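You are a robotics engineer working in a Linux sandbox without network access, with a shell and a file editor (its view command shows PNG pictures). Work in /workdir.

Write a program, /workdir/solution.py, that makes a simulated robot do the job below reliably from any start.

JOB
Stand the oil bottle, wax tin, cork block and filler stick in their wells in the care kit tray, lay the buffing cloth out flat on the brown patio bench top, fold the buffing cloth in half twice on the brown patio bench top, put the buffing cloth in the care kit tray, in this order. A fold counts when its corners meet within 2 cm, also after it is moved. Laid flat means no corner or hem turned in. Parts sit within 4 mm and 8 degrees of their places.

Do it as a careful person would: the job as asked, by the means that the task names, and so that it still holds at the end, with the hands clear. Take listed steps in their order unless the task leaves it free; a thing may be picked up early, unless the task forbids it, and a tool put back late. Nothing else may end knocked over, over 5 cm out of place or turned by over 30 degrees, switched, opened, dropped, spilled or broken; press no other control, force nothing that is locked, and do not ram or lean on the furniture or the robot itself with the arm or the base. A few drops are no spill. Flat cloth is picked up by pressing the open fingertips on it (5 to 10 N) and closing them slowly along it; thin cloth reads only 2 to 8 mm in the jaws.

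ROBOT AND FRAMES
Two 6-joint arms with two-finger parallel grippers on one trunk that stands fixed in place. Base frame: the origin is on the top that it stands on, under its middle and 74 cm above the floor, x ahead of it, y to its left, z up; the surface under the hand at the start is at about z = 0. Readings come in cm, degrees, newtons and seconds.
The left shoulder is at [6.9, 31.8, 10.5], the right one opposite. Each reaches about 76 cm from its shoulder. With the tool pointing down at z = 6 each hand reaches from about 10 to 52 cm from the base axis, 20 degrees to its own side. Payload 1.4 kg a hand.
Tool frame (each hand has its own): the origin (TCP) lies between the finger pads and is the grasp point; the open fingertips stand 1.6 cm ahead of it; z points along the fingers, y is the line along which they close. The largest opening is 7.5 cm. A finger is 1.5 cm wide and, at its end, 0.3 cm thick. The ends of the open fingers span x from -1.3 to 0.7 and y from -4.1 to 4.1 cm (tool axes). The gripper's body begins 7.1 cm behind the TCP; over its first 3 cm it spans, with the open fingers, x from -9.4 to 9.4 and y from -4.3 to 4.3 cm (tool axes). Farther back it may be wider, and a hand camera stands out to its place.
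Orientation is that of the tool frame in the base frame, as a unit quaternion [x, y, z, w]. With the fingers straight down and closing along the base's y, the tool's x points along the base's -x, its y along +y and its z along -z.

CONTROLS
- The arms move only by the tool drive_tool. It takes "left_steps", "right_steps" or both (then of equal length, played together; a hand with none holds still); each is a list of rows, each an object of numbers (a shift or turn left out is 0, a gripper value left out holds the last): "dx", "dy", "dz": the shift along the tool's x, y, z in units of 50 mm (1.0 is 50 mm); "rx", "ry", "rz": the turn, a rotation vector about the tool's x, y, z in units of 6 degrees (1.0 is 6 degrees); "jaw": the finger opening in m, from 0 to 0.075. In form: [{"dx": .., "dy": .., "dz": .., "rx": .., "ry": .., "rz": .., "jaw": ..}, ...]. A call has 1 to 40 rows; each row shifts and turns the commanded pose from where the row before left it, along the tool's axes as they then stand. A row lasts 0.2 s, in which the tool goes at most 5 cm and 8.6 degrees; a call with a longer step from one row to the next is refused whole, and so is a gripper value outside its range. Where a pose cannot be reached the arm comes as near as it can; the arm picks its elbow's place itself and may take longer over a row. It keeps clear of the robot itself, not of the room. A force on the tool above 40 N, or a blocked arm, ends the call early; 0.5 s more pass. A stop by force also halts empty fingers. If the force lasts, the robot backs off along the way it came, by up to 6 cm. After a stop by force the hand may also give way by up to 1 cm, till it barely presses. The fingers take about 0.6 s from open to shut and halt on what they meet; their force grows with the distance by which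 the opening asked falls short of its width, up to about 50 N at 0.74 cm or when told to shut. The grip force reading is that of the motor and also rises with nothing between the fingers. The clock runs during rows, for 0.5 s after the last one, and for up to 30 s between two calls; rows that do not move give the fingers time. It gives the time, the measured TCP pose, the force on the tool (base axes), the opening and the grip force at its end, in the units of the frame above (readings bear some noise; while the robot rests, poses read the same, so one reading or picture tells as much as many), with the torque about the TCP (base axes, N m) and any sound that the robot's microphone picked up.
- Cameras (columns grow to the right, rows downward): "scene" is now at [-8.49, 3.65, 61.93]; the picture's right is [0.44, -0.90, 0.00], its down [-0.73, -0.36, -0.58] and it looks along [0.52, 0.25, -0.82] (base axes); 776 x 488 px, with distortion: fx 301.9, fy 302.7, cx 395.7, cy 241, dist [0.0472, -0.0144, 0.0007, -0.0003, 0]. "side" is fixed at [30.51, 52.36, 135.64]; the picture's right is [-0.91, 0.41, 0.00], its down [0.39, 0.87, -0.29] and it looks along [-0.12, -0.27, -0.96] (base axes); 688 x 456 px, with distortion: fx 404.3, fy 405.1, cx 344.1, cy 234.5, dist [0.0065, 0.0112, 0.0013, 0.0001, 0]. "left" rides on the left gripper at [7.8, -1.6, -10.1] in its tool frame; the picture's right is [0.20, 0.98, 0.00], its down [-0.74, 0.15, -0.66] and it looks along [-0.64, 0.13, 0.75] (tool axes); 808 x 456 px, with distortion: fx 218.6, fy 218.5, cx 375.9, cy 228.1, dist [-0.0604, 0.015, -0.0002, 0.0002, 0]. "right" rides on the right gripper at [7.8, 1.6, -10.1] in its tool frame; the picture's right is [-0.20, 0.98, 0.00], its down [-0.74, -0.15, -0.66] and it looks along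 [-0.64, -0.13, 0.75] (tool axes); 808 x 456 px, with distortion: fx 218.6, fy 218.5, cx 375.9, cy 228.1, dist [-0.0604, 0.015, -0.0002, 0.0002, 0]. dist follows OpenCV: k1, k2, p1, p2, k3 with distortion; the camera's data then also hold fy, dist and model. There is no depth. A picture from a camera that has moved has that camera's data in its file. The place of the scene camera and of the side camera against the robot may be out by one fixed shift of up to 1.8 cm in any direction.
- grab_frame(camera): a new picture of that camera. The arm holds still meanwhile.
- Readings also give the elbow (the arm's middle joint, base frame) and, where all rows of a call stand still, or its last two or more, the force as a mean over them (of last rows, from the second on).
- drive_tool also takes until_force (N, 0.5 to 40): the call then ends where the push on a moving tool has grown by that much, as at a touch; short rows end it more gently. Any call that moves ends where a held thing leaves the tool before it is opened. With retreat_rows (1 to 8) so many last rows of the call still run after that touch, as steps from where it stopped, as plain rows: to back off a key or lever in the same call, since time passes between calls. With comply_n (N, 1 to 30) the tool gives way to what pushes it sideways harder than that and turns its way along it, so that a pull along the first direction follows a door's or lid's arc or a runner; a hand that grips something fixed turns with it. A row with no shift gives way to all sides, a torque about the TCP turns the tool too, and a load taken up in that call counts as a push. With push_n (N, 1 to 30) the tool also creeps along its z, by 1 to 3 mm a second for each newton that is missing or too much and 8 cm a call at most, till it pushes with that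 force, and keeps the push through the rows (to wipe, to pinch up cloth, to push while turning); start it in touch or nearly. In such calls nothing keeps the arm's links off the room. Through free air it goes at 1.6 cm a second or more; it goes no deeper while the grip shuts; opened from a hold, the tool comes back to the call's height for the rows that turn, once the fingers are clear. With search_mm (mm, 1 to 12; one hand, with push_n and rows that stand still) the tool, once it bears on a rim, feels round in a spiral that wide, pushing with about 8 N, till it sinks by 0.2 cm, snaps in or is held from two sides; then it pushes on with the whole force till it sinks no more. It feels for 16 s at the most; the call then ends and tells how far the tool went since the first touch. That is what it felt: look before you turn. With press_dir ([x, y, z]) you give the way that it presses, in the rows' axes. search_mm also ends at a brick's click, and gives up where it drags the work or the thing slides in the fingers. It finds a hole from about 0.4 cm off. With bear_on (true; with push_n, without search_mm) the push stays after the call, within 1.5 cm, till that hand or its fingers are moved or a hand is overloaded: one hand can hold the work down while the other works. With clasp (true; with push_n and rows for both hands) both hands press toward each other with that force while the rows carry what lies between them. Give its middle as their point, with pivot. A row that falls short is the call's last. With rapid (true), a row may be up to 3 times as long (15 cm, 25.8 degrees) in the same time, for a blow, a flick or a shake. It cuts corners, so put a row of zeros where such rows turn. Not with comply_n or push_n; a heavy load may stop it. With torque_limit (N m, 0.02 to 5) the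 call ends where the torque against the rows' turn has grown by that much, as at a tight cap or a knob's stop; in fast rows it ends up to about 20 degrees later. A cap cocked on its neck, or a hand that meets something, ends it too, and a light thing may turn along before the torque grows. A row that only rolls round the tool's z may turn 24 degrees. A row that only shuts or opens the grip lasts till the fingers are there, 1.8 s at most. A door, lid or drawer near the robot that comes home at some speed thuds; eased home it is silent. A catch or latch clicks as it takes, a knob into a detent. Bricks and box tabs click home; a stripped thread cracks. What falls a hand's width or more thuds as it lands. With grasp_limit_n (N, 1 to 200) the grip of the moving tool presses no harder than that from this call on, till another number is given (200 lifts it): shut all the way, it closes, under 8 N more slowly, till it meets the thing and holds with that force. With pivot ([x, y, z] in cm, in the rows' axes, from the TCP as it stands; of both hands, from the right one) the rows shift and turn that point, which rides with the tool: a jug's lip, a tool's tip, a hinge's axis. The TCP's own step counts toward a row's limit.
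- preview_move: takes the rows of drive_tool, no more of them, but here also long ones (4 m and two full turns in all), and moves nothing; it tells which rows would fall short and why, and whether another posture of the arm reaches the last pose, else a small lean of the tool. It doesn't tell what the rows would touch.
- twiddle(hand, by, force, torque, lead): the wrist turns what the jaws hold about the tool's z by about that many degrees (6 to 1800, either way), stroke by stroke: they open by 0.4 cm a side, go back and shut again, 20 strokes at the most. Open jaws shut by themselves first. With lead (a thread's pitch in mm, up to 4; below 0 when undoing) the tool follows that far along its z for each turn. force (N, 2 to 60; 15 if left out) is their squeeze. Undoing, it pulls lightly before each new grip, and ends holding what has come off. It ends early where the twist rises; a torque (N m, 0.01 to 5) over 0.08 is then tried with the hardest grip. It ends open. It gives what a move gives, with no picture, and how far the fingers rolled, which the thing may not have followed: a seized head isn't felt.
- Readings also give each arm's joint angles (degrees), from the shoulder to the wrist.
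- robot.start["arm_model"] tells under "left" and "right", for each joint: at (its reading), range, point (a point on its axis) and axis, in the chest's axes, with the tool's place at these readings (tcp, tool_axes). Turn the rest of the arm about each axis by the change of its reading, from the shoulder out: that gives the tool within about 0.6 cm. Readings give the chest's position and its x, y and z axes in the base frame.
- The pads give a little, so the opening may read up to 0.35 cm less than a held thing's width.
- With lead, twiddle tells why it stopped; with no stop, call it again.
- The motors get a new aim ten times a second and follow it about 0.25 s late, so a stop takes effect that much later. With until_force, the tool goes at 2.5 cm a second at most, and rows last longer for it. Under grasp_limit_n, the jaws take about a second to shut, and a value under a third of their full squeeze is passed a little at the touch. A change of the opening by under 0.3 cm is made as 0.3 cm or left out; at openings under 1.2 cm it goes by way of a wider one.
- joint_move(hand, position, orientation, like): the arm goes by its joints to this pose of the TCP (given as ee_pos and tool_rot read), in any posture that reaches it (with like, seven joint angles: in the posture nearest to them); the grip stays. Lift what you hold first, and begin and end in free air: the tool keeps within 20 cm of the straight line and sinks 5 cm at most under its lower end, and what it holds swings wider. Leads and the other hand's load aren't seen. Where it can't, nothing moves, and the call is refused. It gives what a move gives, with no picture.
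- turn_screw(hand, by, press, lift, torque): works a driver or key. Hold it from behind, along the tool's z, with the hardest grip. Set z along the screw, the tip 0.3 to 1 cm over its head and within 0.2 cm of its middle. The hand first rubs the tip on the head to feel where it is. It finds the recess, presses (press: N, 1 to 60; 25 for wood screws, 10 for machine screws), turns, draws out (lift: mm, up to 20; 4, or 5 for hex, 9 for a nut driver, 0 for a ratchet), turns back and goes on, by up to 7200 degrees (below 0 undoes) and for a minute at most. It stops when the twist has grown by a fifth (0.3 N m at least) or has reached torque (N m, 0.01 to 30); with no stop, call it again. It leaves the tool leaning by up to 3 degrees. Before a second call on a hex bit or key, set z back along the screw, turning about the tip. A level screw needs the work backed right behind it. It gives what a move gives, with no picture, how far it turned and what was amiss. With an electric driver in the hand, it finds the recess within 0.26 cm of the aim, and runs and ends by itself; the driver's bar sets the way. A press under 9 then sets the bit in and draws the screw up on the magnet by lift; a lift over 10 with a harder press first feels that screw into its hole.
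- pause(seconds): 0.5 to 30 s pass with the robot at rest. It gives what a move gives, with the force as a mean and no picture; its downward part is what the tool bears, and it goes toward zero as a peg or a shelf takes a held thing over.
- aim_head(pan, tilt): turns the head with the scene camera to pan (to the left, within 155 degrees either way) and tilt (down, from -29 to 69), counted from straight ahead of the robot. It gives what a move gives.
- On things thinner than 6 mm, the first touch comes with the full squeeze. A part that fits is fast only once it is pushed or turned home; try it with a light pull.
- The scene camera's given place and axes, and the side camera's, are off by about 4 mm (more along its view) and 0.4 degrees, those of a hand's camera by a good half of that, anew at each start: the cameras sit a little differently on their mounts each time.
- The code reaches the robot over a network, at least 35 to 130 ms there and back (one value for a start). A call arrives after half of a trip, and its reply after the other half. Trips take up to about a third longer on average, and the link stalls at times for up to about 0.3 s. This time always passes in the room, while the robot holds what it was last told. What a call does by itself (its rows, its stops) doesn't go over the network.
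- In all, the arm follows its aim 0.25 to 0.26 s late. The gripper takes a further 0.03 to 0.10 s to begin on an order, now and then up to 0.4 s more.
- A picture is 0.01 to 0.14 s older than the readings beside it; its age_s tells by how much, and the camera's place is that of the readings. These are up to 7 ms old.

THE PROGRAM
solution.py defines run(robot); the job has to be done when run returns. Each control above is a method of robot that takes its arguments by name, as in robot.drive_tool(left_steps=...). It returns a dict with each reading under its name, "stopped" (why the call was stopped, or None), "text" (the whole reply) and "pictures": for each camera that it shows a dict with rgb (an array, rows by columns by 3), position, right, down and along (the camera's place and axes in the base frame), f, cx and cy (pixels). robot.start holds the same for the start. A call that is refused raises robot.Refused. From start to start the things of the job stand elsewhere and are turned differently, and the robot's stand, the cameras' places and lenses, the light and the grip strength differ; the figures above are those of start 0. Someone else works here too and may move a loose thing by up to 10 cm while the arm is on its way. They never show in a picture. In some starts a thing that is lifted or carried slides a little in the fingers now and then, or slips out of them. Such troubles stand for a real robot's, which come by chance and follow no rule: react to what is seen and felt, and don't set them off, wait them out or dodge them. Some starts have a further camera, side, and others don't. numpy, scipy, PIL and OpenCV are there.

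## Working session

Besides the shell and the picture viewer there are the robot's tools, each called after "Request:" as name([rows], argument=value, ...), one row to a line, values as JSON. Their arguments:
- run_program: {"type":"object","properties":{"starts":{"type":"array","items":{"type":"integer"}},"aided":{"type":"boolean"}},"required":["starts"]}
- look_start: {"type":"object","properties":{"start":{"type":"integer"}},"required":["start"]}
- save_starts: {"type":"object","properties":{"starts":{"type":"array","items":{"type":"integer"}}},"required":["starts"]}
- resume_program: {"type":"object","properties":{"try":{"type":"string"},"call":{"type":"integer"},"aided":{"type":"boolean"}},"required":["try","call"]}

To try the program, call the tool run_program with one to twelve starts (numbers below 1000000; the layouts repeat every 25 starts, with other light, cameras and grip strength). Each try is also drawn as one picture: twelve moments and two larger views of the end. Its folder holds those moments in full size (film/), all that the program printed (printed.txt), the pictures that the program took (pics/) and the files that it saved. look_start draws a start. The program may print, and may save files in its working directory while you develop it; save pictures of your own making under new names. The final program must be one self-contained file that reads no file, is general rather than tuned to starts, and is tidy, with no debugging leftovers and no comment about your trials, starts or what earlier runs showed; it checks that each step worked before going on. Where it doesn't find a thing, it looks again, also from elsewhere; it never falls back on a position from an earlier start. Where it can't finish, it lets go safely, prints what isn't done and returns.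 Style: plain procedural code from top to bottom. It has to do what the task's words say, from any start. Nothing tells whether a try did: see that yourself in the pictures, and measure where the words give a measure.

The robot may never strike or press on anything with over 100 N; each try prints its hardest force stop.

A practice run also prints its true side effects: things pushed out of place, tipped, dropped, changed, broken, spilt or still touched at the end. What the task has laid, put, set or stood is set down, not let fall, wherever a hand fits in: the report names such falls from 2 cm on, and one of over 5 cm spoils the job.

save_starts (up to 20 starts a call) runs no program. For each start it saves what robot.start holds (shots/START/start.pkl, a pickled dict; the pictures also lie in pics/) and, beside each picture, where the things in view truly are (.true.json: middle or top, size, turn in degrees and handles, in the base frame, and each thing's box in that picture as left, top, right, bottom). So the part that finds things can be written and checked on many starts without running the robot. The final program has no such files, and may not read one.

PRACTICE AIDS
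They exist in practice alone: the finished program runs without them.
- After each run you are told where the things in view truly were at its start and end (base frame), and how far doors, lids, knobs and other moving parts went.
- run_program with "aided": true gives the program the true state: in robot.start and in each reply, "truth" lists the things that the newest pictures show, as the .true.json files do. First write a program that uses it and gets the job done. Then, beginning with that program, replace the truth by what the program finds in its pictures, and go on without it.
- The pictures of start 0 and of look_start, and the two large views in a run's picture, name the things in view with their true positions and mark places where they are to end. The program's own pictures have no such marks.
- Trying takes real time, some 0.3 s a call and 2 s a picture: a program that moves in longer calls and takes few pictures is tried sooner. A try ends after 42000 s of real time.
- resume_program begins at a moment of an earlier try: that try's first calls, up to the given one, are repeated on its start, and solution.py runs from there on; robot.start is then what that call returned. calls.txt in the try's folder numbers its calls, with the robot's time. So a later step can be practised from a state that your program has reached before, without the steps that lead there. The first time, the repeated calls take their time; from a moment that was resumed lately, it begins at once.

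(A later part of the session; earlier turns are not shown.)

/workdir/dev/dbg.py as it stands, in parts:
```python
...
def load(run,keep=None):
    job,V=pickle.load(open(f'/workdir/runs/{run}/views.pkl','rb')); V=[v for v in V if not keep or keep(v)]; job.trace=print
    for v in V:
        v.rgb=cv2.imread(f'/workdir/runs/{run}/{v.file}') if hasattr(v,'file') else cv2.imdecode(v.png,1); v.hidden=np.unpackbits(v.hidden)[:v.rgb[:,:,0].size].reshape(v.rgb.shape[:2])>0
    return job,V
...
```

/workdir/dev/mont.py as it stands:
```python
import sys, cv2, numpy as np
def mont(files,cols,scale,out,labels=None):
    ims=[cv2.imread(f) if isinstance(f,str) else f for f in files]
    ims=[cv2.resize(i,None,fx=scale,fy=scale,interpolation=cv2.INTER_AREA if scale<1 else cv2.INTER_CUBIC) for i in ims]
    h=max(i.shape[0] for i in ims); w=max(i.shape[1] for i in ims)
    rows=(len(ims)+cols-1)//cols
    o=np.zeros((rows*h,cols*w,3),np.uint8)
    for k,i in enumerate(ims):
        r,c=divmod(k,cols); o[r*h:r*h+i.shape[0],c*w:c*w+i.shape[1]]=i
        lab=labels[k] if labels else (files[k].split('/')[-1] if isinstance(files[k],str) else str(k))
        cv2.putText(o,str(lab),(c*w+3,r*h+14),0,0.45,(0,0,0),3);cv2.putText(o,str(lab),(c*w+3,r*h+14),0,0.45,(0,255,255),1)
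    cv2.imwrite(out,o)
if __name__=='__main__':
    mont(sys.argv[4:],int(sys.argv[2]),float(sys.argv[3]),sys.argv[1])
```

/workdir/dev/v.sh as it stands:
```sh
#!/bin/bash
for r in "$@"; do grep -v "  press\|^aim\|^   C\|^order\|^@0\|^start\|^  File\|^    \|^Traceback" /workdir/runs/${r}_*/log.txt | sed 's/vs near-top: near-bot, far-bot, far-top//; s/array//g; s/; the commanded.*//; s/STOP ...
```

```bash
cd /workdir/dev/src; cat 62_parts.py 64_stand.py
```

```text
# --------------------------------------------------------------------------- planning how to move a part


def seat_pose(job, part):
    return compose(job.tray, (at_height(part.seat, TRAY_FLOOR), np.eye(3)))


def is_seated(job, part):
    place = job.places[part.name]
    return norm(place[0] - seat_pose(job, part)[0]) < 0.6 and place[1][2, 2] > math.cos(math.radians(7))


def above(pose, height):
    return pose[0] + height * UP, pose[1]


def backed_off(pose, distance):
    return pose[0] - distance * pose[1][:, 2], pose[1]


def grip_pose(part, place, spin, pitch):
    """The tool's pose with the middle of the pads on a part's axis; spin and pitch are in the part's own frame."""
    axes = attitude(spin, pitch)
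    pad, lowest = axes @ (-0.3, 0, max(0.7, 2.05 - part.size[-1])), (finger_corners(1, 0) @ axes.T)[:, 2].min()
    return compose(place, (np.array([-pad[0], -pad[1], part.grip - lowest]), axes))


def way_out(part, pitch):
    """How far the open hand has to back off from a grip to be clear of the part."""
    cosine, sine = np.abs(direction(pitch))
    return (part.height - part.grip) * cosine + part.size[0] * sine + 2.0


def best_grip(job, hand, part, place, side, pitch, slack):
    """The cost and spin of the roomiest grip on a part at a place, of those that the arm can take and lift.

    side tells across which of a block's sides the jaws close, slack how much wider than the part they open.
    """
    askew = (0, 12, -12) if slack > RELEASE_SLACK else (0,)
    spins = [(spin, 0) for spin in range(0, 360, 12)] if len(part.size) == 1 else [
        (90 * side + turn + off, abs(off) / 2) for turn in (0, 180) for off in askew]
    opening, options = min(7.5, 2 * part.size[-1 - side] + slack), []
    for spin, cost in spins:
        pose = grip_pose(part, place, spin, pitch)
        poses = [pose, (pose[0] + at_height(direction(bearing(hand, pose[0])), 5), pose[1]),
                 *(backed_off(pose, share * way_out(part, pitch)) for share in (0.5, 1))]
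        lowest = min(place_points(pose, finger_corners(way, opening))[:, 2].min() for way in (1, -1))
        if lowest > ground_level(job, pose[0]) % TRAY_HEIGHT - 0.25 and all(joints_for(job, hand, pose, 5) is not None for pose in poses):
            room = clearance(job, hand, poses, opening).min()
            if room > 0.05:
                tilt, roll = math.degrees(math.acos(min(1.0, -pose[1][2, 2]))), joints_for(job, hand, pose)[5]
                options.append((cost + 4 / min(room + 0.6, 3) + (roll / 70) ** 2 + (tilt / 23) ** 2, spin))
    return min(options, default=(math.inf, None))


def plan_move(job, part, place, goals):
    """The easiest way for one hand to take a part from its place to one of these poses, or None."""
    plans = []
    pitches = range(-20, 45, 4) if place[1][2, 2] > 0.7 else [way * pitch for way in (1, -1) for pitch in range(42, 133, 6)]
    for hand, side, pitch in itertools.product(HANDS, range(len(part.size)), pitches):
        cost, spin = best_grip(job, hand, part, place, side, pitch, min(GRIP_SLACK, 2 * part.size[-1]))
        for goal in goals if spin is not None else ():
            goal_cost, goal_spin = best_grip(job, hand, part, goal, side, pitch, RELEASE_SLACK)
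            if goal_spin is not None:
                tried = sum(old.hand == hand and abs(old.pitch - pitch) < 5 for old in job.failed_plans)
                plans.append(SimpleNamespace(
                    cost=cost + goal_cost + side + 1.5 * tried, hand=hand, span=2 * part.size[-1 - side], place=place, spin=spin, pitch=pitch,
                    goal=goal, goal_axes=grip_pose(part, goal, goal_spin, pitch)[1], way_out=way_out(part, pitch)))
    return min(plans, key=lambda plan: plan.cost, default=None)


def free_spots(job):
    """Points of the bench with much room round them, near enough for both arms."""
    spots = grid_points((24, 38), (-21, 0), 3).reshape(-1, 3)
    room = np.min([distance_to(thing, spots) for thing in obstacles(job)], axis=0)
    return spots[np.argsort(np.linalg.norm(spots - ARM_BASE["left"], axis=1) - 4 * np.minimum(room, 9))[:2]]


def plan_part(job, part):
    """The next move for a part: into its well if that is easy, else to a handier place on the bench."""
    place = job.places.pop(part.name)
    plan = plan_move(job, part, place, [seat_pose(job, part)]) if place[1][2, 2] > 0.7 else None
    if not plan or plan.cost > 11.5:
        spots = free_spots(job)
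        turns = (0,) if len(part.size) == 1 else (0, 45, -45)
        plan = (plan_move(job, part, place, [(spot, rot_z(bearing("left", spot) + turn)) for spot in spots for turn in turns]) or plan
                or plan_move(job, part, place, [lying_pose(part, spots[0], yaw) for yaw in (30, 210)]))
    job.places[part.name] = place
    if not plan:
        raise Trouble("it is out of reach")
    return plan
# --------------------------------------------------------------------------- standing the parts in their wells


def lift(job, hand, height):
    carry(job, {hand: [tip_of(tool(job, hand)) + height * UP]}, step=1.5)


def refit(job, view, part, place, shift, tilt, turn):
    """A part's pose and its agreement with a picture, searched about a place on the ground."""
    middle = place_points(place, UP * part.height / 2)
    return fit_part(job, view, part, place, (middle, np.eye(3)), (shift, shift, min(shift, 0.4), tilt, tilt, turn))


def pick(job, part, plan):
    """Look at the part from just above it, grip it and lift it; gives its pose in the tool's frame.

    One that slides far down in the fingers could swing: the plan then is to put it back.
    """
    hand, opening = plan.hand, min(7.5, plan.span + min(GRIP_SLACK, 2 * part.size[-1]))
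    hover = backed_off(grip_pose(part, plan.place, plan.spin, plan.pitch), plan.way_out)
    travel(job, {hand: backed_off(hover, 1)}, {hand: opening})
    come_to(job, {hand: hover})
    view = look(job, hand)
    place, agreement = max((refit(job, view, part, plan.place, shift, 0.5, 3) for shift in (0.4, 0.8)), key=lambda fit: fit[1])
    job.trace("hover", round(agreement, 2), place[0] - plan.place[0])
    if agreement < 0.45:
        raise Trouble(f"the {part.name} isn't where it was")
    pose = grip_pose(part, place, plan.spin, plan.pitch)
    come_to(job, {hand: backed_off(pose, 2.0)})
    come_to(job, {hand: pose})
    set_jaws(job, {hand: [plan.span + 0.6, plan.span + 0.6, 0]}, grasp_limit_n=GRIP_FORCE)
    if abs(width(job, hand) - plan.span) > 0.7:
        raise Trouble(f"the fingers missed the {part.name}")
    grip = compose(invert(tool(job, hand)), (place[0], place[1] @ rot_z(wrap(plan.spin, 90) * (len(part.size) == 2))))
    grip[0][1] = 0
    del job.places[part.name]
    job.load[hand] = place_points(grip, part_hull(part))
    lift(job, hand, 4.5)
    held = see_held(job, hand, part, grip)
    if (held[0] - grip[0])[2] > 1.3 and place[1][2, 2] > 0.99:
        plan.goal, plan.goal_axes = place, pose[1]
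    return held


def see_held(job, hand, part, grip):
    """The pose of a held part in the tool's frame: near to what it was, unless it has clearly slid or swung."""
    view, frame = look(job, hand), tool(job, hand)
    pads = backed_off(frame, -0.5)[0], rot_z(heading(frame[1][:, 1]) - 90)
    colours, fits = bench_colours(job, view), []
    for drop, spread, doubt in ((0, (0.15, 0.1, 0.12, 0.6, 0.8, 1), 0), (0, (0.3, 0.18, 0.3, 1.2, 1.5, 1), 0.06),
                                (0, (0.2, 0.15, 0.9, 0.8, 1.5, 1), 0.1), (0, (0.2, 0.15, 0.2, 0.8, 12, 1), 0.18),
                                (part.height / 4, (0.3, 0.15, 0.7, 0.8, 3, 1), 0.12)):
        pose, agreement = fit_part(job, view, part, above(compose(frame, grip), -drop), pads, spread)
        fits.append((pose, agreement, agreement + likeness(job, view, colours, part, pose[0][None], pose[1], 1)[0] - doubt))
    pose, agreement, _ = max(fits, key=lambda fit: fit[2])
    job.trace("held", np.array([fit[2] for fit in fits]), place_points(invert(frame), pose[0]) - grip[0], rotvec(frame[1].T @ pose[1] @ grip[1].T))
    if agreement < 0.34 or width(job, hand) < part.size[-1]:
        raise Trouble(f"the {part.name} doesn't show between the fingers")
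    grip = compose(invert(frame), pose)
    job.load[hand] = place_points(grip, part_hull(part))
    return grip


def see_seat(job, hand, part, grip):
    """Where a held part's seat is by the hand's camera, in that arm's own reckoning."""
    view = look(job, hand)
    hide_part(view, part, compose(tool(job, hand), grip))
    for other in PARTS:
        if other.name in job.places:
            hide_part(view, other, job.places[other.name])
    believed = view.pose
    if not fit_to_tray(view, job.tray, (0.5, 0.7)):
        raise Trouble("the tray isn't where it was")
    return compose(believed, compose(invert(view.pose), seat_pose(job, part)))


def release(job, plan):
    """Open the fingers a little and back off from the part that they held."""
    hand, pose = plan.hand, tool(job, plan.hand)
    set_jaws(job, {hand: [plan.span + RELEASE_SLACK] * 3})
    job.load[hand] = np.zeros((0, 3))
    glide(job, {hand: [backed_off(pose, plan.way_out)]}, 1.0)


def tool_over(part, goal, grip, axes):
    """The tool's pose that puts a part, held with this grip, at a goal, with the tool as near to these axes as can be."""
    turn = heading(goal[1].T @ axes[:, 1]) - heading(grip[1][1])
    turn = turn if len(part.size) == 1 else 180 * round(turn / 180)
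    return compose((goal[0], goal[1] @ rot_z(turn)), invert(grip))


def set_down(job, part, plan, grip):
    """Put a held part down on the bench."""
    hand = plan.hand
    travel(job, {hand: above(tool_over(part, plan.goal, grip, plan.goal_axes), 5)})
    pose = tool_over(part, plan.goal, see_held(job, hand, part, grip), plan.goal_axes)
    come_to(job, {hand: above(pose, 1.5)})
    glide(job, {hand: [above(pose, -0.6)]}, 0.8)
    release(job, plan)
    job.places[part.name] = plan.goal


def lower(job, hand, pose):
    """Take a part down to its seat, circling a little if it bears on the rim; tells whether it got there."""
    def height():
        job.trace("down", tool(job, hand)[0] - pose[0])
        return (tool(job, hand)[0] - pose[0])[2]

    glide(job, {hand: [above(pose, 0.4)]}, 0.6)
    for radius in (0.2, 0.4):
        if height() > 1.1:
            ring = [at_height(radius * direction(angle), 0.3) for angle in range(0, 360, 45)] + [0.3 * UP]
            follow(job, {hand: [must_reach(job, hand, (pose[0] + offset, pose[1])) for offset in ring]})
    if height() < 1.35:
        glide(job, {hand: [above(pose, -0.4)]}, 0.6)
    return height() < 0.9


def insert(job, part, plan, grip):
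    """Bring a held part over its well, line the two up by the hand's camera and lower it in."""
    hand, lip = plan.hand, RACK_TOP - TRAY_FLOOR
    for short, high in ((12, 6), (16, 8), (8, 8), (14, 8)):
        # The grip is checked short of the well, whose rim could be taken for the part's foot.
        position, axes = above(tool_over(part, plan.goal, grip, plan.goal_axes), high)
        travel(job, {hand: within_reach(job, hand, (position - at_height(short * direction(bearing(hand, position)), 0), axes))})
        grip = see_held(job, hand, part, grip)
        travel(job, {hand: above(tool_over(part, plan.goal, grip, plan.goal_axes), 5)})
        for height in (lip + 1.6, lip + 0.7, lip + 0.5, None):
            seat = see_seat(job, hand, part, grip)
            pose = tool_over(part, seat, grip, plan.goal_axes)
            off = place_points(invert(seat), compose(tool(job, hand), grip)[0])
            job.trace("off", off, rotvec(seat[1].T @ tool(job, hand)[1] @ grip[1]))
            if height is None or (norm(off[:2]) < 0.16 and off[2] < lip + 1.0):
                break
            come_to(job, {hand: above(pose, height)})
        if lower(job, hand, pose):
            release(job, plan)
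            job.places[part.name] = seat_pose(job, part)
            return
        lift(job, hand, 6)
    raise Trouble(f"the {part.name} doesn't go into its well")


def follow_tray(job, view):
    """Keep track of the tray, should it have been moved."""
    for part in PARTS:
        if part.name in job.places:
            hide_part(view, part, job.places[part.name])
    seen_from = view.pose
    match = fit_to_tray(view, job.tray, (0.5, 0.5), (6, 4, 3, 2))
    view.pose = seen_from
    tray = tray_in_view(match, job.tray) if match else spot_tray(view)
    view.hidden[:] = False
    if not tray:
        raise Trouble("the tray isn't in sight")
    job.trace("tray", tray[0] - job.tray[0])
    for part in PARTS:
        if part.name in job.places and is_seated(job, part):
            job.places[part.name] = compose(tray, compose(invert(job.tray), job.places[part.name]))
    job.tray = tray


def find_part(job, view, part):
    """A part's pose in a picture: where it was last known, else in its well, else anywhere; or None."""
    for guess in filter(None, (job.places.get(part.name), seat_pose(job, part))):
        place, agreement = refit(job, view, part, guess, 0.15, 0.5, 2)
        score = likeness(job, view, bench_colours(job, view), part, place[0][None], place[1], 1)[0]
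        job.trace("known", part.name, round(agreement, 2), round(score, 2))
        if agreement > 0.5 and score > 0.25:
            return place
    return spot_part(job, view, part) or (spot_part(job, view, part, lying=True) if len(part.size) == 1 else None)


def survey(job, needed):
    """Look where the tray and the parts are now; if the needed one doesn't show, look from elsewhere."""
    park(job)
    view = look_towards(job, (42, 10))
    follow_tray(job, view)
    places = {part.name: find_part(job, view, part) for part in PARTS}
    for target in ((35, -25), (35, 35)):
        places[needed.name] = places[needed.name] or find_part(job, look_towards(job, target), needed)
    job.places = {name: place for name, place in places.items() if place}
    if needed.name not in job.places:
        raise Trouble(f"the {needed.name} isn't in sight")


def let_go_safely(job, plan):
    """After a mishap, put down what the hand still holds on a free spot, and get the hand clear."""
    hand = plan.hand
    if len(job.load[hand]) and width(job, hand) > 1:
        lift(job, hand, 7)
        spot = free_spots(job)[0]
        axes = rot_z(bearing(hand, spot) - bearing(hand, tool(job, hand)[0])) @ tool(job, hand)[1]
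        load = job.load[hand] @ axes.T
        pose = spot - at_height(load.mean(0), load[:, 2].min()), axes
        travel(job, {hand: within_reach(job, hand, above(pose, 5))})
        carry(job, {hand: [tip_of(above(pose, -0.6))]}, {hand: axes}, 0.8)
    job.load[hand] = np.zeros((0, 3))
    set_jaws(job, {hand: [max(width(job, hand), min(7.5, plan.span + RELEASE_SLACK))] * 3})
    carry(job, {hand: [tip_of(backed_off(tool(job, hand), plan.way_out))]}, step=1.5)


def stand_in_well(job, part):
    """Move a part till it is seen to stand in its well."""
    plan, problem, job.failed_plans = None, "it keeps coming out", []
    for _ in range(12):
        try:
            if plan:
                job.failed_plans.append(plan)
                let_go_safely(job, plan)
            plan = None
            survey(job, part)
            if is_seated(job, part):
                return
            plan = plan_part(job, part)
            job.trace("plan", part.name, plan.goal[0], plan.hand, round(plan.cost, 1), plan.pitch, plan.spin, plan.span, plan.place[0], plan.place[1][:, 2])
            grip = pick(job, part, plan)
            (insert if norm(plan.goal[0] - seat_pose(job, part)[0]) < 1 else set_down)(job, part, plan, grip)
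            plan = None
        except Trouble as trouble:
            job.trace("TROUBLE", trouble)
            problem = trouble
    raise Trouble(f"the {part.name} isn't in its well: {problem}")
```

```bash
cd /workdir; for s in 149 159 160; do echo "=== $s"; grep -v "  press\|^known\|^tray\|^down" runs/145_start$s/log.txt | grep -n "" | sed -n '20,75p' | cut -c1-170 | awk '!seen[substr($0,index($0,":"))]++'; done | head -130; ls runs/145_start159; tail -30 runs/145_start159/printed.txt
```

```text
=== 149
20:off [-0.14  0.04  2.18] [  0.16   0.34 -47.78]
21:held [1.04 0.98 0.94 0.89 0.93] [ 0.02 -0.   -0.01] [ 0.05  0.52 -0.03]
22:off [-0.74  0.69  4.68] [  0.38   1.18 -47.78]
23:off [-0.01  0.17  3.53] [  0.33   0.09 -47.5 ]
24:off [-0.06  0.13  2.42] [  0.26   0.22 -47.52]
25:held [0.99 0.92 0.91 0.83 0.93] [ 0.04 -0.    0.02] [-0.04  0.02  0.02]
26:off [-0.83  0.65  4.55] [  0.45   1.19 -47.9 ]
27:off [-0.01  0.19  3.29] [  0.49   0.2  -47.63]
28:off [-0.01  0.11  2.44] [  0.32  -0.01 -47.44]
29:DONE wax tin 194.0 126
30:plan cork block [24. -6.  0.] left 5.5 20 270 5.6 [54.78 21.91  0.03] [0. 0. 1.]
31:hover 0.6 [-1.47 -0.56 -0.02]
32:TROUBLE the fingers missed the cork block
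33:spot cork block False 1.46
34:TROUBLE it is out of reach
45:Stopped: the cork block isn't in its well: it is out of reach. Not done: stand the cork block in its well; stand the filler stick in its well; lay out and fold the clo
46:END 218.6 150
=== 159
20:TROUBLE the wax tin isn't where it was
21:spot wax tin False 1.47
22:plan wax tin [27. -6.  0.] left 7.5 32 48 5.4 [57.16 26.77  0.  ] [ 0. -0.  1.]
23:hover 0.62 [ 0.12  0.62 -0.15]
24:held [1.15 1.14 1.1  0.98 1.08] [-0.12  0.08 -0.12] [-0.13 -0.14  0.02]
25:STOPPED drive_tool stopped in row 7 (left hand): the held thing left the tool; the commanded pose is now the measured one
26:TROUBLE stopped in row 7 (left hand): the held thing left the tool; the commanded pose is now the measured one
27:spot wax tin False 1.48
28:plan wax tin [27. -6.  0.] left 10.1 32 48 5.4 [58.33 27.11  0.  ] [ 0. -0.  1.]
29:hover 0.71 [ 0.1   0.69 -0.12]
30:held [1.18 1.15 1.11 1.02 1.09] [-0.09  0.08 -0.12] [-0.14 -0.1   0.01]
31:held [1.05 0.97 0.95 0.87 0.93] [0.02 0.01 0.03] [-0.05  0.44  0.03]
32:plan wax tin [24. -6.  0.] right 2.7 0 108 5.4 [26.94 -5.71 -0.06] [-0.  0.  1.]
33:hover 0.82 [-0.36 -0.18 -0.32]
34:held [0.64 0.98 0.98 0.8  0.82] [ 0.11 -0.37 -0.19] [-0.09  0.58  0.06]
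35:held [1.14 1.1  1.05 0.98 1.03] [ 0.03 -0.05 -0.04] [-0.09  0.04  0.02]
36:plan wax tin [24. -6.  0.] right 2.7 0 120 5.4 [24.08 -5.82  0.02] [-0.  0.  1.]
37:hover 0.84 [-0.22 -0.21 -0.42]
38:held [0.63 0.98 0.83 0.68 0.62] [ 0.13 -0.38 -0.19] [-0.4   0.43  0.06]
39:held [1.09 1.08 1.03 0.94 1.  ] [ 0.05 -0.04 -0.05] [-0.06  0.18  0.03]
40:plan wax tin [24. -6.  0.] right 2.7 0 120 5.4 [24.1  -5.83  0.04] [-0.  0.  1.]
41:hover 0.85 [-0.27 -0.16 -0.41]
42:held [0.69 0.93 0.88 0.7  0.73] [ 0.16 -0.38 -0.22] [-0.29  0.66  0.08]
43:held [1.1  1.05 1.03 0.93 0.99] [ 0.04 -0.04 -0.04] [-0.05  0.03  0.03]
44:plan wax tin [24. -6.  0.] right 2.7 0 120 5.4 [24.1  -5.69  0.03] [0. 0. 1.]
45:hover 0.85 [-0.29 -0.11 -0.41]
46:held [0.65 0.78 0.75 0.68 0.66] [ 0.14 -0.31 -0.21] [ 0.59 -0.93  0.06]
47:held [0.96 1.07 0.97 0.92 0.95] [ 0.07 -0.13 -0.09] [-0.66  1.28  0.03]
48:plan wax tin [24. -6.  0.] right 2.7 0 120 5.4 [24.14 -5.8   0.06] [0. 0. 1.]
49:hover 0.85 [-0.15 -0.19 -0.41]
50:held [0.67 1.04 0.78 0.8  0.82] [ 0.22 -0.38 -0.18] [-0.28  0.69  0.05]
51:held [1.09 1.07 1.01 0.93 0.98] [ 0.02 -0.03 -0.03] [-0.05  0.02  0.01]
52:plan wax tin [24. -6.  0.] right 2.7 0 120 5.4 [24.14 -5.77  0.06] [0. 0. 1.]
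53:hover 0.85 [-0.15 -0.18 -0.43]
54:held [0.63 1.07 0.95 0.85 0.83] [ 0.16 -0.4  -0.25] [-0.22  0.49  0.05]
55:held [1.14 1.07 1.02 0.95 1.  ] [ 0.01 -0.01 -0.01] [-0.1  -0.03  0.01]
56:plan wax tin [24. -6.  0.] right 2.7 0 120 5.4 [24.11 -5.8   0.04] [-0.  0.  1.]
57:hover 0.88 [-0.27 -0.15 -0.38]
58:held [0.63 0.97 0.74 0.65 0.85] [ 0.19 -0.39 -0.19] [-0.24  0.59  0.07]
59:held [1.13 1.07 1.03 0.96 1.01] [ 0.05 -0.02 -0.04] [-0.11  0.16  0.02]
60:plan wax tin [24. -6.  0.] right 2.7 0 120 5.4 [24.14 -5.73  0.05] [0. 0. 1.]
61:hover 0.84 [-0.26 -0.14 -0.42]
62:held [0.71 1.05 1.   0.83 0.94] [ 0.18 -0.4  -0.22] [-0.18  0.72  0.11]
63:held [1.13 1.07 1.04 0.95 1.02] [ 0.02 -0.02 -0.02] [-0.08  0.06  0.02]
64:Stopped: the wax tin isn't in its well: stopped in row 7 (left hand): the held thing left the tool; the commanded pose is now the measured one. Not done: stand the wax
65:END 505.7 281
=== 160
20:held [1.18 1.16 1.1  1.02 1.08] [-0.01  0.07 -0.06] [ 0.09  0.   -0.03]
21:held [0.88 0.84 0.8  0.74 0.78] [ 0.02  0.01 -0.02] [ 0.06 -0.06 -0.01]
22:off [ 0.32 -0.66  5.4 ] [  0.38  -0.94 108.1 ]
23:off [-0.04 -0.12  2.64] [  0.77   0.88 107.87]
24:held [0.84 0.74 0.7  0.62 0.86] [0.11 0.01 0.  ] [ 0.12  2.45 -0.02]
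25:off [ 0.32 -0.81  5.27] [ -0.17  -0.39 108.35]
26:off [-0.06  0.38  2.62] [ -0.19   1.03 107.6 ]
27:off [-0.08  0.01  2.73] [  0.09   0.43 107.82]
28:off [ 0.08 -0.14  2.03] [  0.1   -0.66 107.75]
29:held [0.82 0.77 0.75 0.67 0.73] [ 0.07 -0.01 -0.03] [-0.09 -0.2   0.  ]
30:off [ 0.41 -0.63  6.2 ] [ -1.08  -1.09 108.34]
31:off [ 0.12 -0.48  3.17] [ -0.82   0.82 107.8 ]
32:off [-0.01  0.55  2.09] [ -0.75   0.54 107.13]
33:off [ 0.21 -0.11  2.1 ] [  0.42  -0.3  107.68]
34:held [0.86 0.78 0.75 0.79 0.73] [0.01 0.   0.  ] [ 0.01  0.19 -0.  ]
35:off [ 0.22 -0.68  5.31] [  0.68  -0.67 108.49]
36:off [0.01 0.08 2.58] [ -0.27   1.97 107.83]
37:TROUBLE the wax tin doesn't go into its well
38:spot wax tin False 1.3
39:plan wax tin [45.62 14.33  0.6 ] left 8.4 -8 348 5.4 [23.83 -5.94  0.  ] [-0.  0.  1.]
40:hover 0.87 [ 0.14  0.16 -0.49]
41:held [0.99 1.01 0.95 0.88 0.93] [ 0.06  0.07 -0.22] [0.25 0.26 0.02]
42:held [1.01 0.99 0.95 0.87 0.92] [ 0.04  0.   -0.08] [ 0.01  0.08 -0.  ]
43:off [ 1.24 -0.69  5.28] [-1.15 -2.06 59.88]
44:off [-0.8  -0.2   2.69] [ 1.14  2.1  59.74]
45:off [-0.29  0.31  2.17] [ 0.13  1.05 59.4 ]
46:off [0.08 0.37 2.41] [-0.01  0.04 59.8 ]
47:held [1.11 1.06 1.02 0.94 1.03] [ 0.02  0.   -0.01] [0.05 0.28 0.01]
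48:off [ 0.71 -0.73  5.55] [-0.59 -1.37 59.88]
49:off [-0.4   0.12  2.71] [ 0.15  1.02 59.5 ]
50:off [-0.1   0.18  2.52] [ 0.16  0.18 59.46]
51:off [-0.09  0.08  2.5 ] [ 0.13  0.13 59.63]
52:held [1.05 1.01 0.98 0.9  0.97] [ 0.03  0.   -0.03] [0.05 0.64 0.01]
53:off [ 0.75 -0.86  5.4 ] [-0.58 -1.32 59.52]
54:off [-0.15  0.23  2.82] [-0.67  0.78 59.5 ]
55:off [-0.16 -0.17  2.76] [ 0.86 -0.08 59.94]
56:off [-0.01  0.04  2.24] [-0.73  0.32 59.41]
57:held [1.01 0.98 0.93 0.87 0.92] [ 0.04 -0.   -0.01] [0.03 0.43 0.01]
58:off [ 0.75 -0.64  5.76] [-0.52 -1.55 60.  ]
59:off [-0.27  0.22  2.57] [-0.03  0.76 59.36]
60:off [0.25 0.14 2.8 ] [-0.3  -0.4  59.68]
61:off [ 0.09 -0.36  2.76] [ 0.04 -0.09 59.87]
63:spot wax tin False 1.28
64:plan wax tin [45.62 14.32  0.6 ] left 8.5 0 300 5.4 [24.21 -6.49  0.  ] [-0.  0.  1.]
65:hover 0.81 [ 0.08 -0.43 -0.34]
66:held [1.18 1.17 1.13 1.06 1.11] [-0.11  0.06 -0.16] [ 0.05 -0.18 -0.03]
67:held [0.86 0.84 0.78 0.71 0.77] [ 0.03  0.02 -0.03] [ 0.03 -0.06 -0.01]
68:off [ 0.4  -0.41  5.03] [  0.72  -0.79 108.45]
69:off [-0.17  0.46  2.28] [  0.03   1.1  107.26]
70:off [ 0.27 -0.1   2.95] [ -0.28  -0.57 107.86]
71:off [-0.13  0.26  2.03] [  0.27   0.23 107.52]
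72:held [0.95 0.89 0.85 0.76 0.84] [ 0.   -0.01 -0.01] [0.11 0.13 0.  ]
73:off [ 0.37 -0.72  5.41] [ -0.21  -0.98 107.75]
74:off [-0.27 -0.34  2.94] [  0.37   1.49 107.71]
75:off [-0.03  0.06  2.03] [  0.33   0.11 107.93]
calls.txt
film
film.png
log.txt
pics
printed.txt
solution.py
v
views.pkl
```

```bash
cd /workdir; cat dev/t94.py; for r in 150 152 154 155 157 158; do echo == $r; python3 dev/t94.py 145_start$r 2>&1 | cut -c1-200; done; dev/v.sh 147 148 | head -50
```

```text
import sys,glob,re
from dbg import *
for run in sys.argv[1:]:
  for f in sorted(glob.glob(f'/workdir/runs/{run}*/log.txt')):
    L=open(f).read().splitlines(); H=[(l,np.array(eval(L[i+1][5:])),i) for i,l in enumerate(L) if l.startswith('@') and L[i+1].startswith('   C')]
    for k,(l,C,i) in enumerate(H):
        if ' shut ' not in l: continue
        C0=H[k-1][1]; X=direction(25); o=np.argsort(C0[:,:2]@X); o=[*sorted(o[2:],key=lambda k:C0[k,2]),*sorted(o[:2],key=lambda k:C0[k,2])]
        a=heading(C0[o[:2]].mean(0)-C0[o[2:]].mean(0)); print(f.split('/')[3],'order',o,'angle',round(a))
        for l2,C,i2 in H[k-1:k+4]:
            n=l2.split()[1]; C=C[o]
            if n=='flat': break
            if n in('shut','tent') or i2<i: R=rot_z(a); print('   ',n.ljust(5),'top-bot far',((C[1]-C[0])@R).round(1),'near',((C[3]-C[2])@R).round(1),l2[l2.index(' w '):],L[i2-1] if n=='tent' else '')
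            else: print('   ',n.ljust(5),'vs near-top: near-bot, far-bot, far-top',*[(C[j]-C[3]).round(1) for j in (2,0,1)],'z',C[3,2],re.findall(r'sides.*?\].*?\]',l2))
== 150
145_start150 order [np.int64(2), np.int64(3), np.int64(1), np.int64(0)] angle 23
    fold  top-bot far [-1.4  0.3  0.2] near [-0.7  0.1  0.1]  w [0.0, 0.0] 
    shut  top-bot far [-2.3 -0.3  0.1] near [-0.4  0.1  0.1]  w [0.97, 1.19] 
    tent  top-bot far [-2.4 -0.3  0.1] near [-0.1 -0.1  0.2]  w [0.38, 0.41]   tent [[14.2, 14.1], [13.8, 12.7]]
    hang  vs near-top: near-bot, far-bot, far-top [ 0.5  0.2 -0.1] [ 2.7  2.9 -3. ] [2.5 1.1 1.1] z 5.9 []
    fold  vs near-top: near-bot, far-bot, far-top [0.2 0.2 0.2] [3.7 2.  0. ] [-0.3 -0.2  0.3] z 0.1 ['sides [18.  18.3 20.3 16.7] gaps [0.1 0.6 0.6 1.6]']
== 152
145_start152 order [np.int64(0), np.int64(3), np.int64(1), np.int64(2)] angle 23
    fold  top-bot far [-1.3 -0.4  0.1] near [-0.5  0.1  0.3]  w [0.0, 0.0] 
    shut  top-bot far [-1.3 -0.2  0.1] near [-0.5  0.1  0.3]  w [0.51, 0.94] 
    tent  top-bot far [-2.4 -0.4  0. ] near [-0.4  0.1  0.3]  w [0.43, 0.47]   tent [[13.3, 13.6], [12.3, 12.7]]
    hang  vs near-top: near-bot, far-bot, far-top [ 0.4  0.8 -0.3] [ 3.4  2.6 -1.6] [3.2 1.3 1.3] z 5.4 []
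    fold  vs near-top: near-bot, far-bot, far-top [1.3 0.5 0. ] [2.8 2.4 0.2] [0.4 1.2 0.3] z 0.1 ['sides [16.3 17.4 18.9 19.1] gaps [0.5 0.4 0.8 1.8]']
145_start152 order [np.int64(1), np.int64(0), np.int64(2), np.int64(3)] angle 21
    fold  top-bot far [ 1.1 -0.1  0. ] near [ 0.4 -0.6  0. ]  w [0.0, 0.0] 
    shut  top-bot far [ 0.1 -0.5  0.3] near [ 0.8 -0.6  0. ]  w [0.43, 0.47] 
    tent  top-bot far [-0.3 -0.8  0.1] near [ 1.  -0.5  0. ]  w [0.43, 0.47]   tent [[10.8, 14.5], [11.5, 13.5]]
== 154
145_start154 order [np.int64(3), np.int64(2), np.int64(0), np.int64(1)] angle 27
    fold  top-bot far [ 0.7 -1.1  0.8] near [-0.4  0.2  0.1]  w [0.0, 0.0] 
    shut  top-bot far [ 0.7 -1.1  0.8] near [-0.3  0.1  0.1]  w [0.37, 1.33] 
    tent  top-bot far [ 0.5 -1.4  0.7] near [0.  0.  0.2]  w [0.37, 0.47]   tent [[13.8, 14.5], [12.2, 12.4]]
    hang  vs near-top: near-bot, far-bot, far-top [ 0.1  0.  -0.2] [4.1 2.1 1.5] [ 3.7 -0.4  2.1] z 5.6 []
    fold  vs near-top: near-bot, far-bot, far-top [0.3 0.  0.2] [-0.4  1.8  1.4] [-1.  -0.4  0.9] z 0.1 ['sides [18.1 17.5 18.2 18.1] gaps [0.7 1.8 0.9 0.6]']
== 155
145_start155 order [np.int64(1), np.int64(0), np.int64(2), np.int64(3)] angle 27
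    fold  top-bot far [ 0.8 -0.   0. ] near [ 1.4 -1.3  0.8]  w [0.0, 0.0] 
    shut  top-bot far [0.6 0.  0.1] near [ 1.3 -0.9  0.8]  w [0.45, 0.72] 
    tent  top-bot far [ 0.5 -0.   0.1] near [ 1.7 -0.9  0.7]  w [0.43, 0.7]   tent [[13.7, 12.2], [12.4, 12.8]]
    hang  vs near-top: near-bot, far-bot, far-top [ 1.   1.2 -2.2] [ 1.8  2.7 -2.2] [ 3.   1.5 -1.2] z 7.2 []
    fold  vs near-top: near-bot, far-bot, far-top [10.5 -5.   0. ] [10.8 -3.7  0.2] [10.3 -4.4  0.2] z 0.1 ['sides [18.5 18.2 16.1 18.2] gaps [0.7 1.1 0.7 0.1]']
== 157
145_start157 order [np.int64(3), np.int64(0), np.int64(2), np.int64(1)] angle 25
    fold  top-bot far [0.  0.1 0.2] near [0.6 0.1 0.4]  w [0.0, 0.0] 
    shut  top-bot far [-0.  -0.1  0.2] near [0.6 0.1 0.3]  w [0.42, 0.42] 
    tent  top-bot far [-0.1  0.   0.4] near [0.7 0.  0.3]  w [0.42, 0.39]   tent [[13.2, 13.6], [11.4, 12.8]]
    hang  vs near-top: near-bot, far-bot, far-top [ 0.8  0.4 -1.7] [ 2.2  0.7 -0.2] [ 2.  -0.3  1.1] z 6.0 []
    fold  vs near-top: near-bot, far-bot, far-top [ 2.4 -0.5  0.3] [ 1.3 -0.5  0.4] [ 0.6 -1.1  0.5] z 0.1 ['sides [18.1 18.  18.2 17.3] gaps [0.6 0.7 0.7 0.3]']
== 158
145_start158 order [np.int64(2), np.int64(3), np.int64(1), np.int64(0)] angle 30
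    fold  top-bot far [-0.5  0.3  0.4] near [0.3 0.2 0.4]  w [0.0, 0.0] 
    shut  top-bot far [-0.5  0.4  0.4] near [ 2.  -0.9  0.3]  w [0.37, 0.44] 
    tent  top-bot far [-0.5  0.5  0.4] near [ 2.  -0.6  0.4]  w [0.33, 0.44]   tent [[12.2, 8.1], [11.5, 12.4]]
VARIANT run='125_start130',call=7,n=2,pR=-40,inR=1.6,zR=.4,l1=60
STOP in row 10 (left hand)
STOP in row 3 (left hand)
g1     top-bot far [-0.6  0.3  0.1] near [-0.2  0.1  0.2] w [0.46, 7.4]
shut   top-bot far [-1.   0.2 -0.1] near [-0.2 -0.1  0.2] w [0.46, 0.34]
tent   top-bot far [-1.3  0.2 -0.2] near [-0.2 -0.   0.2] w [0.46, 0.34]
hang   near-top [ 63.4 -32.3   7.4] near-bot, far-bot, far-top [0.4 0.2 0.8] [ 4.6  1.  -1.1] [3.9 0.1 1.7] MAX 4.8 w [0.46, 0.34]
laid   near-top [ 40.4 -30.9   0.1] near-bot, far-bot, far-top [-0.2  0.   0.2] [1.6 0.9 0.9] [-0.2  0.3  0.4] MAX 2.1 w [0.45, 0.34]
@1 fold call 46 t 746 open 0.26 cover 0.27 sides [17.4 17.8 19.1 17.6] gaps [0.4 0.3 0.3 0.7] pairs [0.4 0.4 0.6 2.  2.  2.1] w [3.94, 4.04]
end    near-top [ 40.4 -30.9   0.1] near-bot, far-bot, far-top [-0.3  0.   0.2] [1.5 0.9 0.9] [-0.3  0.3  0.4] MAX 2.1 w [3.94, 4.04]
VARIANT run='125_start130',call=7,n=2,pR=-40,inR=1.8,zR=.4,l1=60,F2=20.
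STOP in row 3 (right hand)
  off [([-0.5,  0.3, -0.3]), ([-0.3, -0.2, -0.2])]
g1     top-bot far [-0.6  0.4  0.1] near [-0.2  0.1  0.2] w [0.32, 7.38]
  off2 [ 0.1 -0.2 -0.2] [12.6 12.9]
shut   top-bot far [-1.4  0.2 -0.2] near [-0.2 -0.   0.2] w [0.32, 0.43]
tent   top-bot far [-1.4  0.1 -0.2] near [-0.2 -0.1  0.2] w [0.32, 0.43]
hang   near-top [ 63.4 -32.2   7.9] near-bot, far-bot, far-top [0.2 0.2 0.4] [ 4.8  0.8 -1.1] [3.9 0.2 1.3] MAX 5.0 w [0.32, 0.43]
laid   near-top [ 40.4 -30.7   0.1] near-bot, far-bot, far-top [-0.1  0.   0.2] [1.5 0.6 0.9] [-0.2  0.2  0.4] MAX 1.8 w [0.32, 0.43]
@1 fold call 44 t 746 open 0.27 cover 0.27 sides [17.3 18.  19.  17.6] gaps [0.4 0.3 0.5 0.6] pairs [0.3 0.3 0.5 1.8 1.8 1.8] w [4.0, 4.04]
end    near-top [ 40.2 -30.6   0.1] near-bot, far-bot, far-top [-0.2  0.   0.2] [1.4 0.6 0.9] [-0.3  0.2  0.4] MAX 1.8 w [4.0, 4.04]
```

```bash
cd /workdir/dev; cat raw.py; python3 - <<'E'
from dbg import *
for r in ('152_start130','146_start130','148_start130'):
    job,V=load(r); print(r,[(v.cam,v.tag) for v in V])
print(V[-1].truth['buffing cloth'])
E
```

```text
"""raw.py run tags cols scale [crop x0,y0,x1,y1]: the logged pictures as they are, true corners marked"""
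from show import *
ims=[];lab=[]; tags=sys.argv[2].split(','); crop=eval(sys.argv[5]) if len(sys.argv)>5 else None
for d in sorted(sum([glob.glob(f'/workdir/runs/{r}*') for r in sys.argv[1].split(',')],[])):
    run=d.split('/')[-1]; job,V=load(run,lambda v:v.tag)
    for v in V:
        if v.tag and any(v.tag.startswith(t) for t in tags):
            im=v.rgb[:,:,::-1].copy(); t=v.truth.get('buffing cloth')
            for k,p in enumerate(t['own_corners']):
                c=tuple(int(x) for x in project(v,np.array(p,float))); cv2.circle(im,c,1,(0,0,255),-1); cv2.putText(im,str(k),(c[0]+5,c[1]),0,.35,(255,0,0),1)
            if crop: im=im[crop[1]:crop[3],crop[0]:crop[2]]
            else: im=cv2.resize(im,(776,460))
            ims.append(im); lab.append(run[9:]+' '+v.tag)
mont(ims,int(sys.argv[3]),float(sys.argv[4]),'/workdir/dev/m1.png',lab)
152_start130 [('scene', 'fold0 0.52'), ('scene', 'start'), ('left', ''), ('right', ''), ('right', 'up1'), ('scene', 'g1'), ('right', 'lift1'), ('scene', 'gath'), ('right', ''), ('right', 'mid'), ('scene', 'shut'), ('right', 'shut'), ('scene', 'tent'), ('right', 'tent'), ('scene', 'hang'), ('right', 'hang'), ('scene', 'laid'), ('scene', 'fold1 0.28'), ('scene', 'end'), ('right', 'side0')]
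146_start130 [('scene', 'fold0 0.52'), ('scene', 'start'), ('left', ''), ('right', ''), ('scene', 'shut'), ('right', 'shut'), ('scene', 'tent'), ('right', 'tent'), ('scene', 'hang'), ('right', 'hang'), ('scene', 'laid'), ('scene', 'fold1 0.26'), ('scene', 'end'), ('right', ''), ('left', ''), ('scene', 'pushed'), ('right', 'pushed'), ('scene', 'off'), ('right', 'off')]
148_start130 [('scene', 'fold0 0.52'), ('scene', 'start'), ('left', ''), ('right', ''), ('right', 'up1'), ('scene', 'g1'), ('right', 'lift1'), ('right', ''), ('right', 'mid'), ('scene', 'shut'), ('right', 'shut'), ('scene', 'tent'), ('right', 'tent'), ('scene', 'hang'), ('right', 'hang'), ('scene', 'laid'), ('scene', 'fold1 0.27'), ('scene', 'end')]
{'name': 'buffing cloth', 'centre': [32.7, -21.5, 0.4], 'corners': [[41.7, -12.9, 0.2], [24.3, -11.9, 0.9], [23.0, -29.2, 1.0], [41.6, -30.0, 1.0]], 'top_z': 2.0, 'own_corners': [[40.2, -30.6, 0.1], [39.9, -30.4, 0.5], [41.6, -30.0, 1.0], [40.0, -30.6, 0.3]], 'lies_open': 0.27}
```

```bash
cd /workdir/dev; python3 - <<'E'
from show import *
ims=[];lab=[]
for r,tags in (('152_start130',('side0',)),('146_start130',('off',)),('148_start130',('lift1','shut','tent','hang'))):
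    job,V=load(r)
    for v in V:
        if v.cam=='right' and v.tag in tags:
            im=v.rgb[:,:,::-1].copy(); ims.append(im); lab.append(r+v.tag)
mont(ims,2,1.0,'/workdir/dev/m1.png',lab)
E
```

```text
(no output)
```

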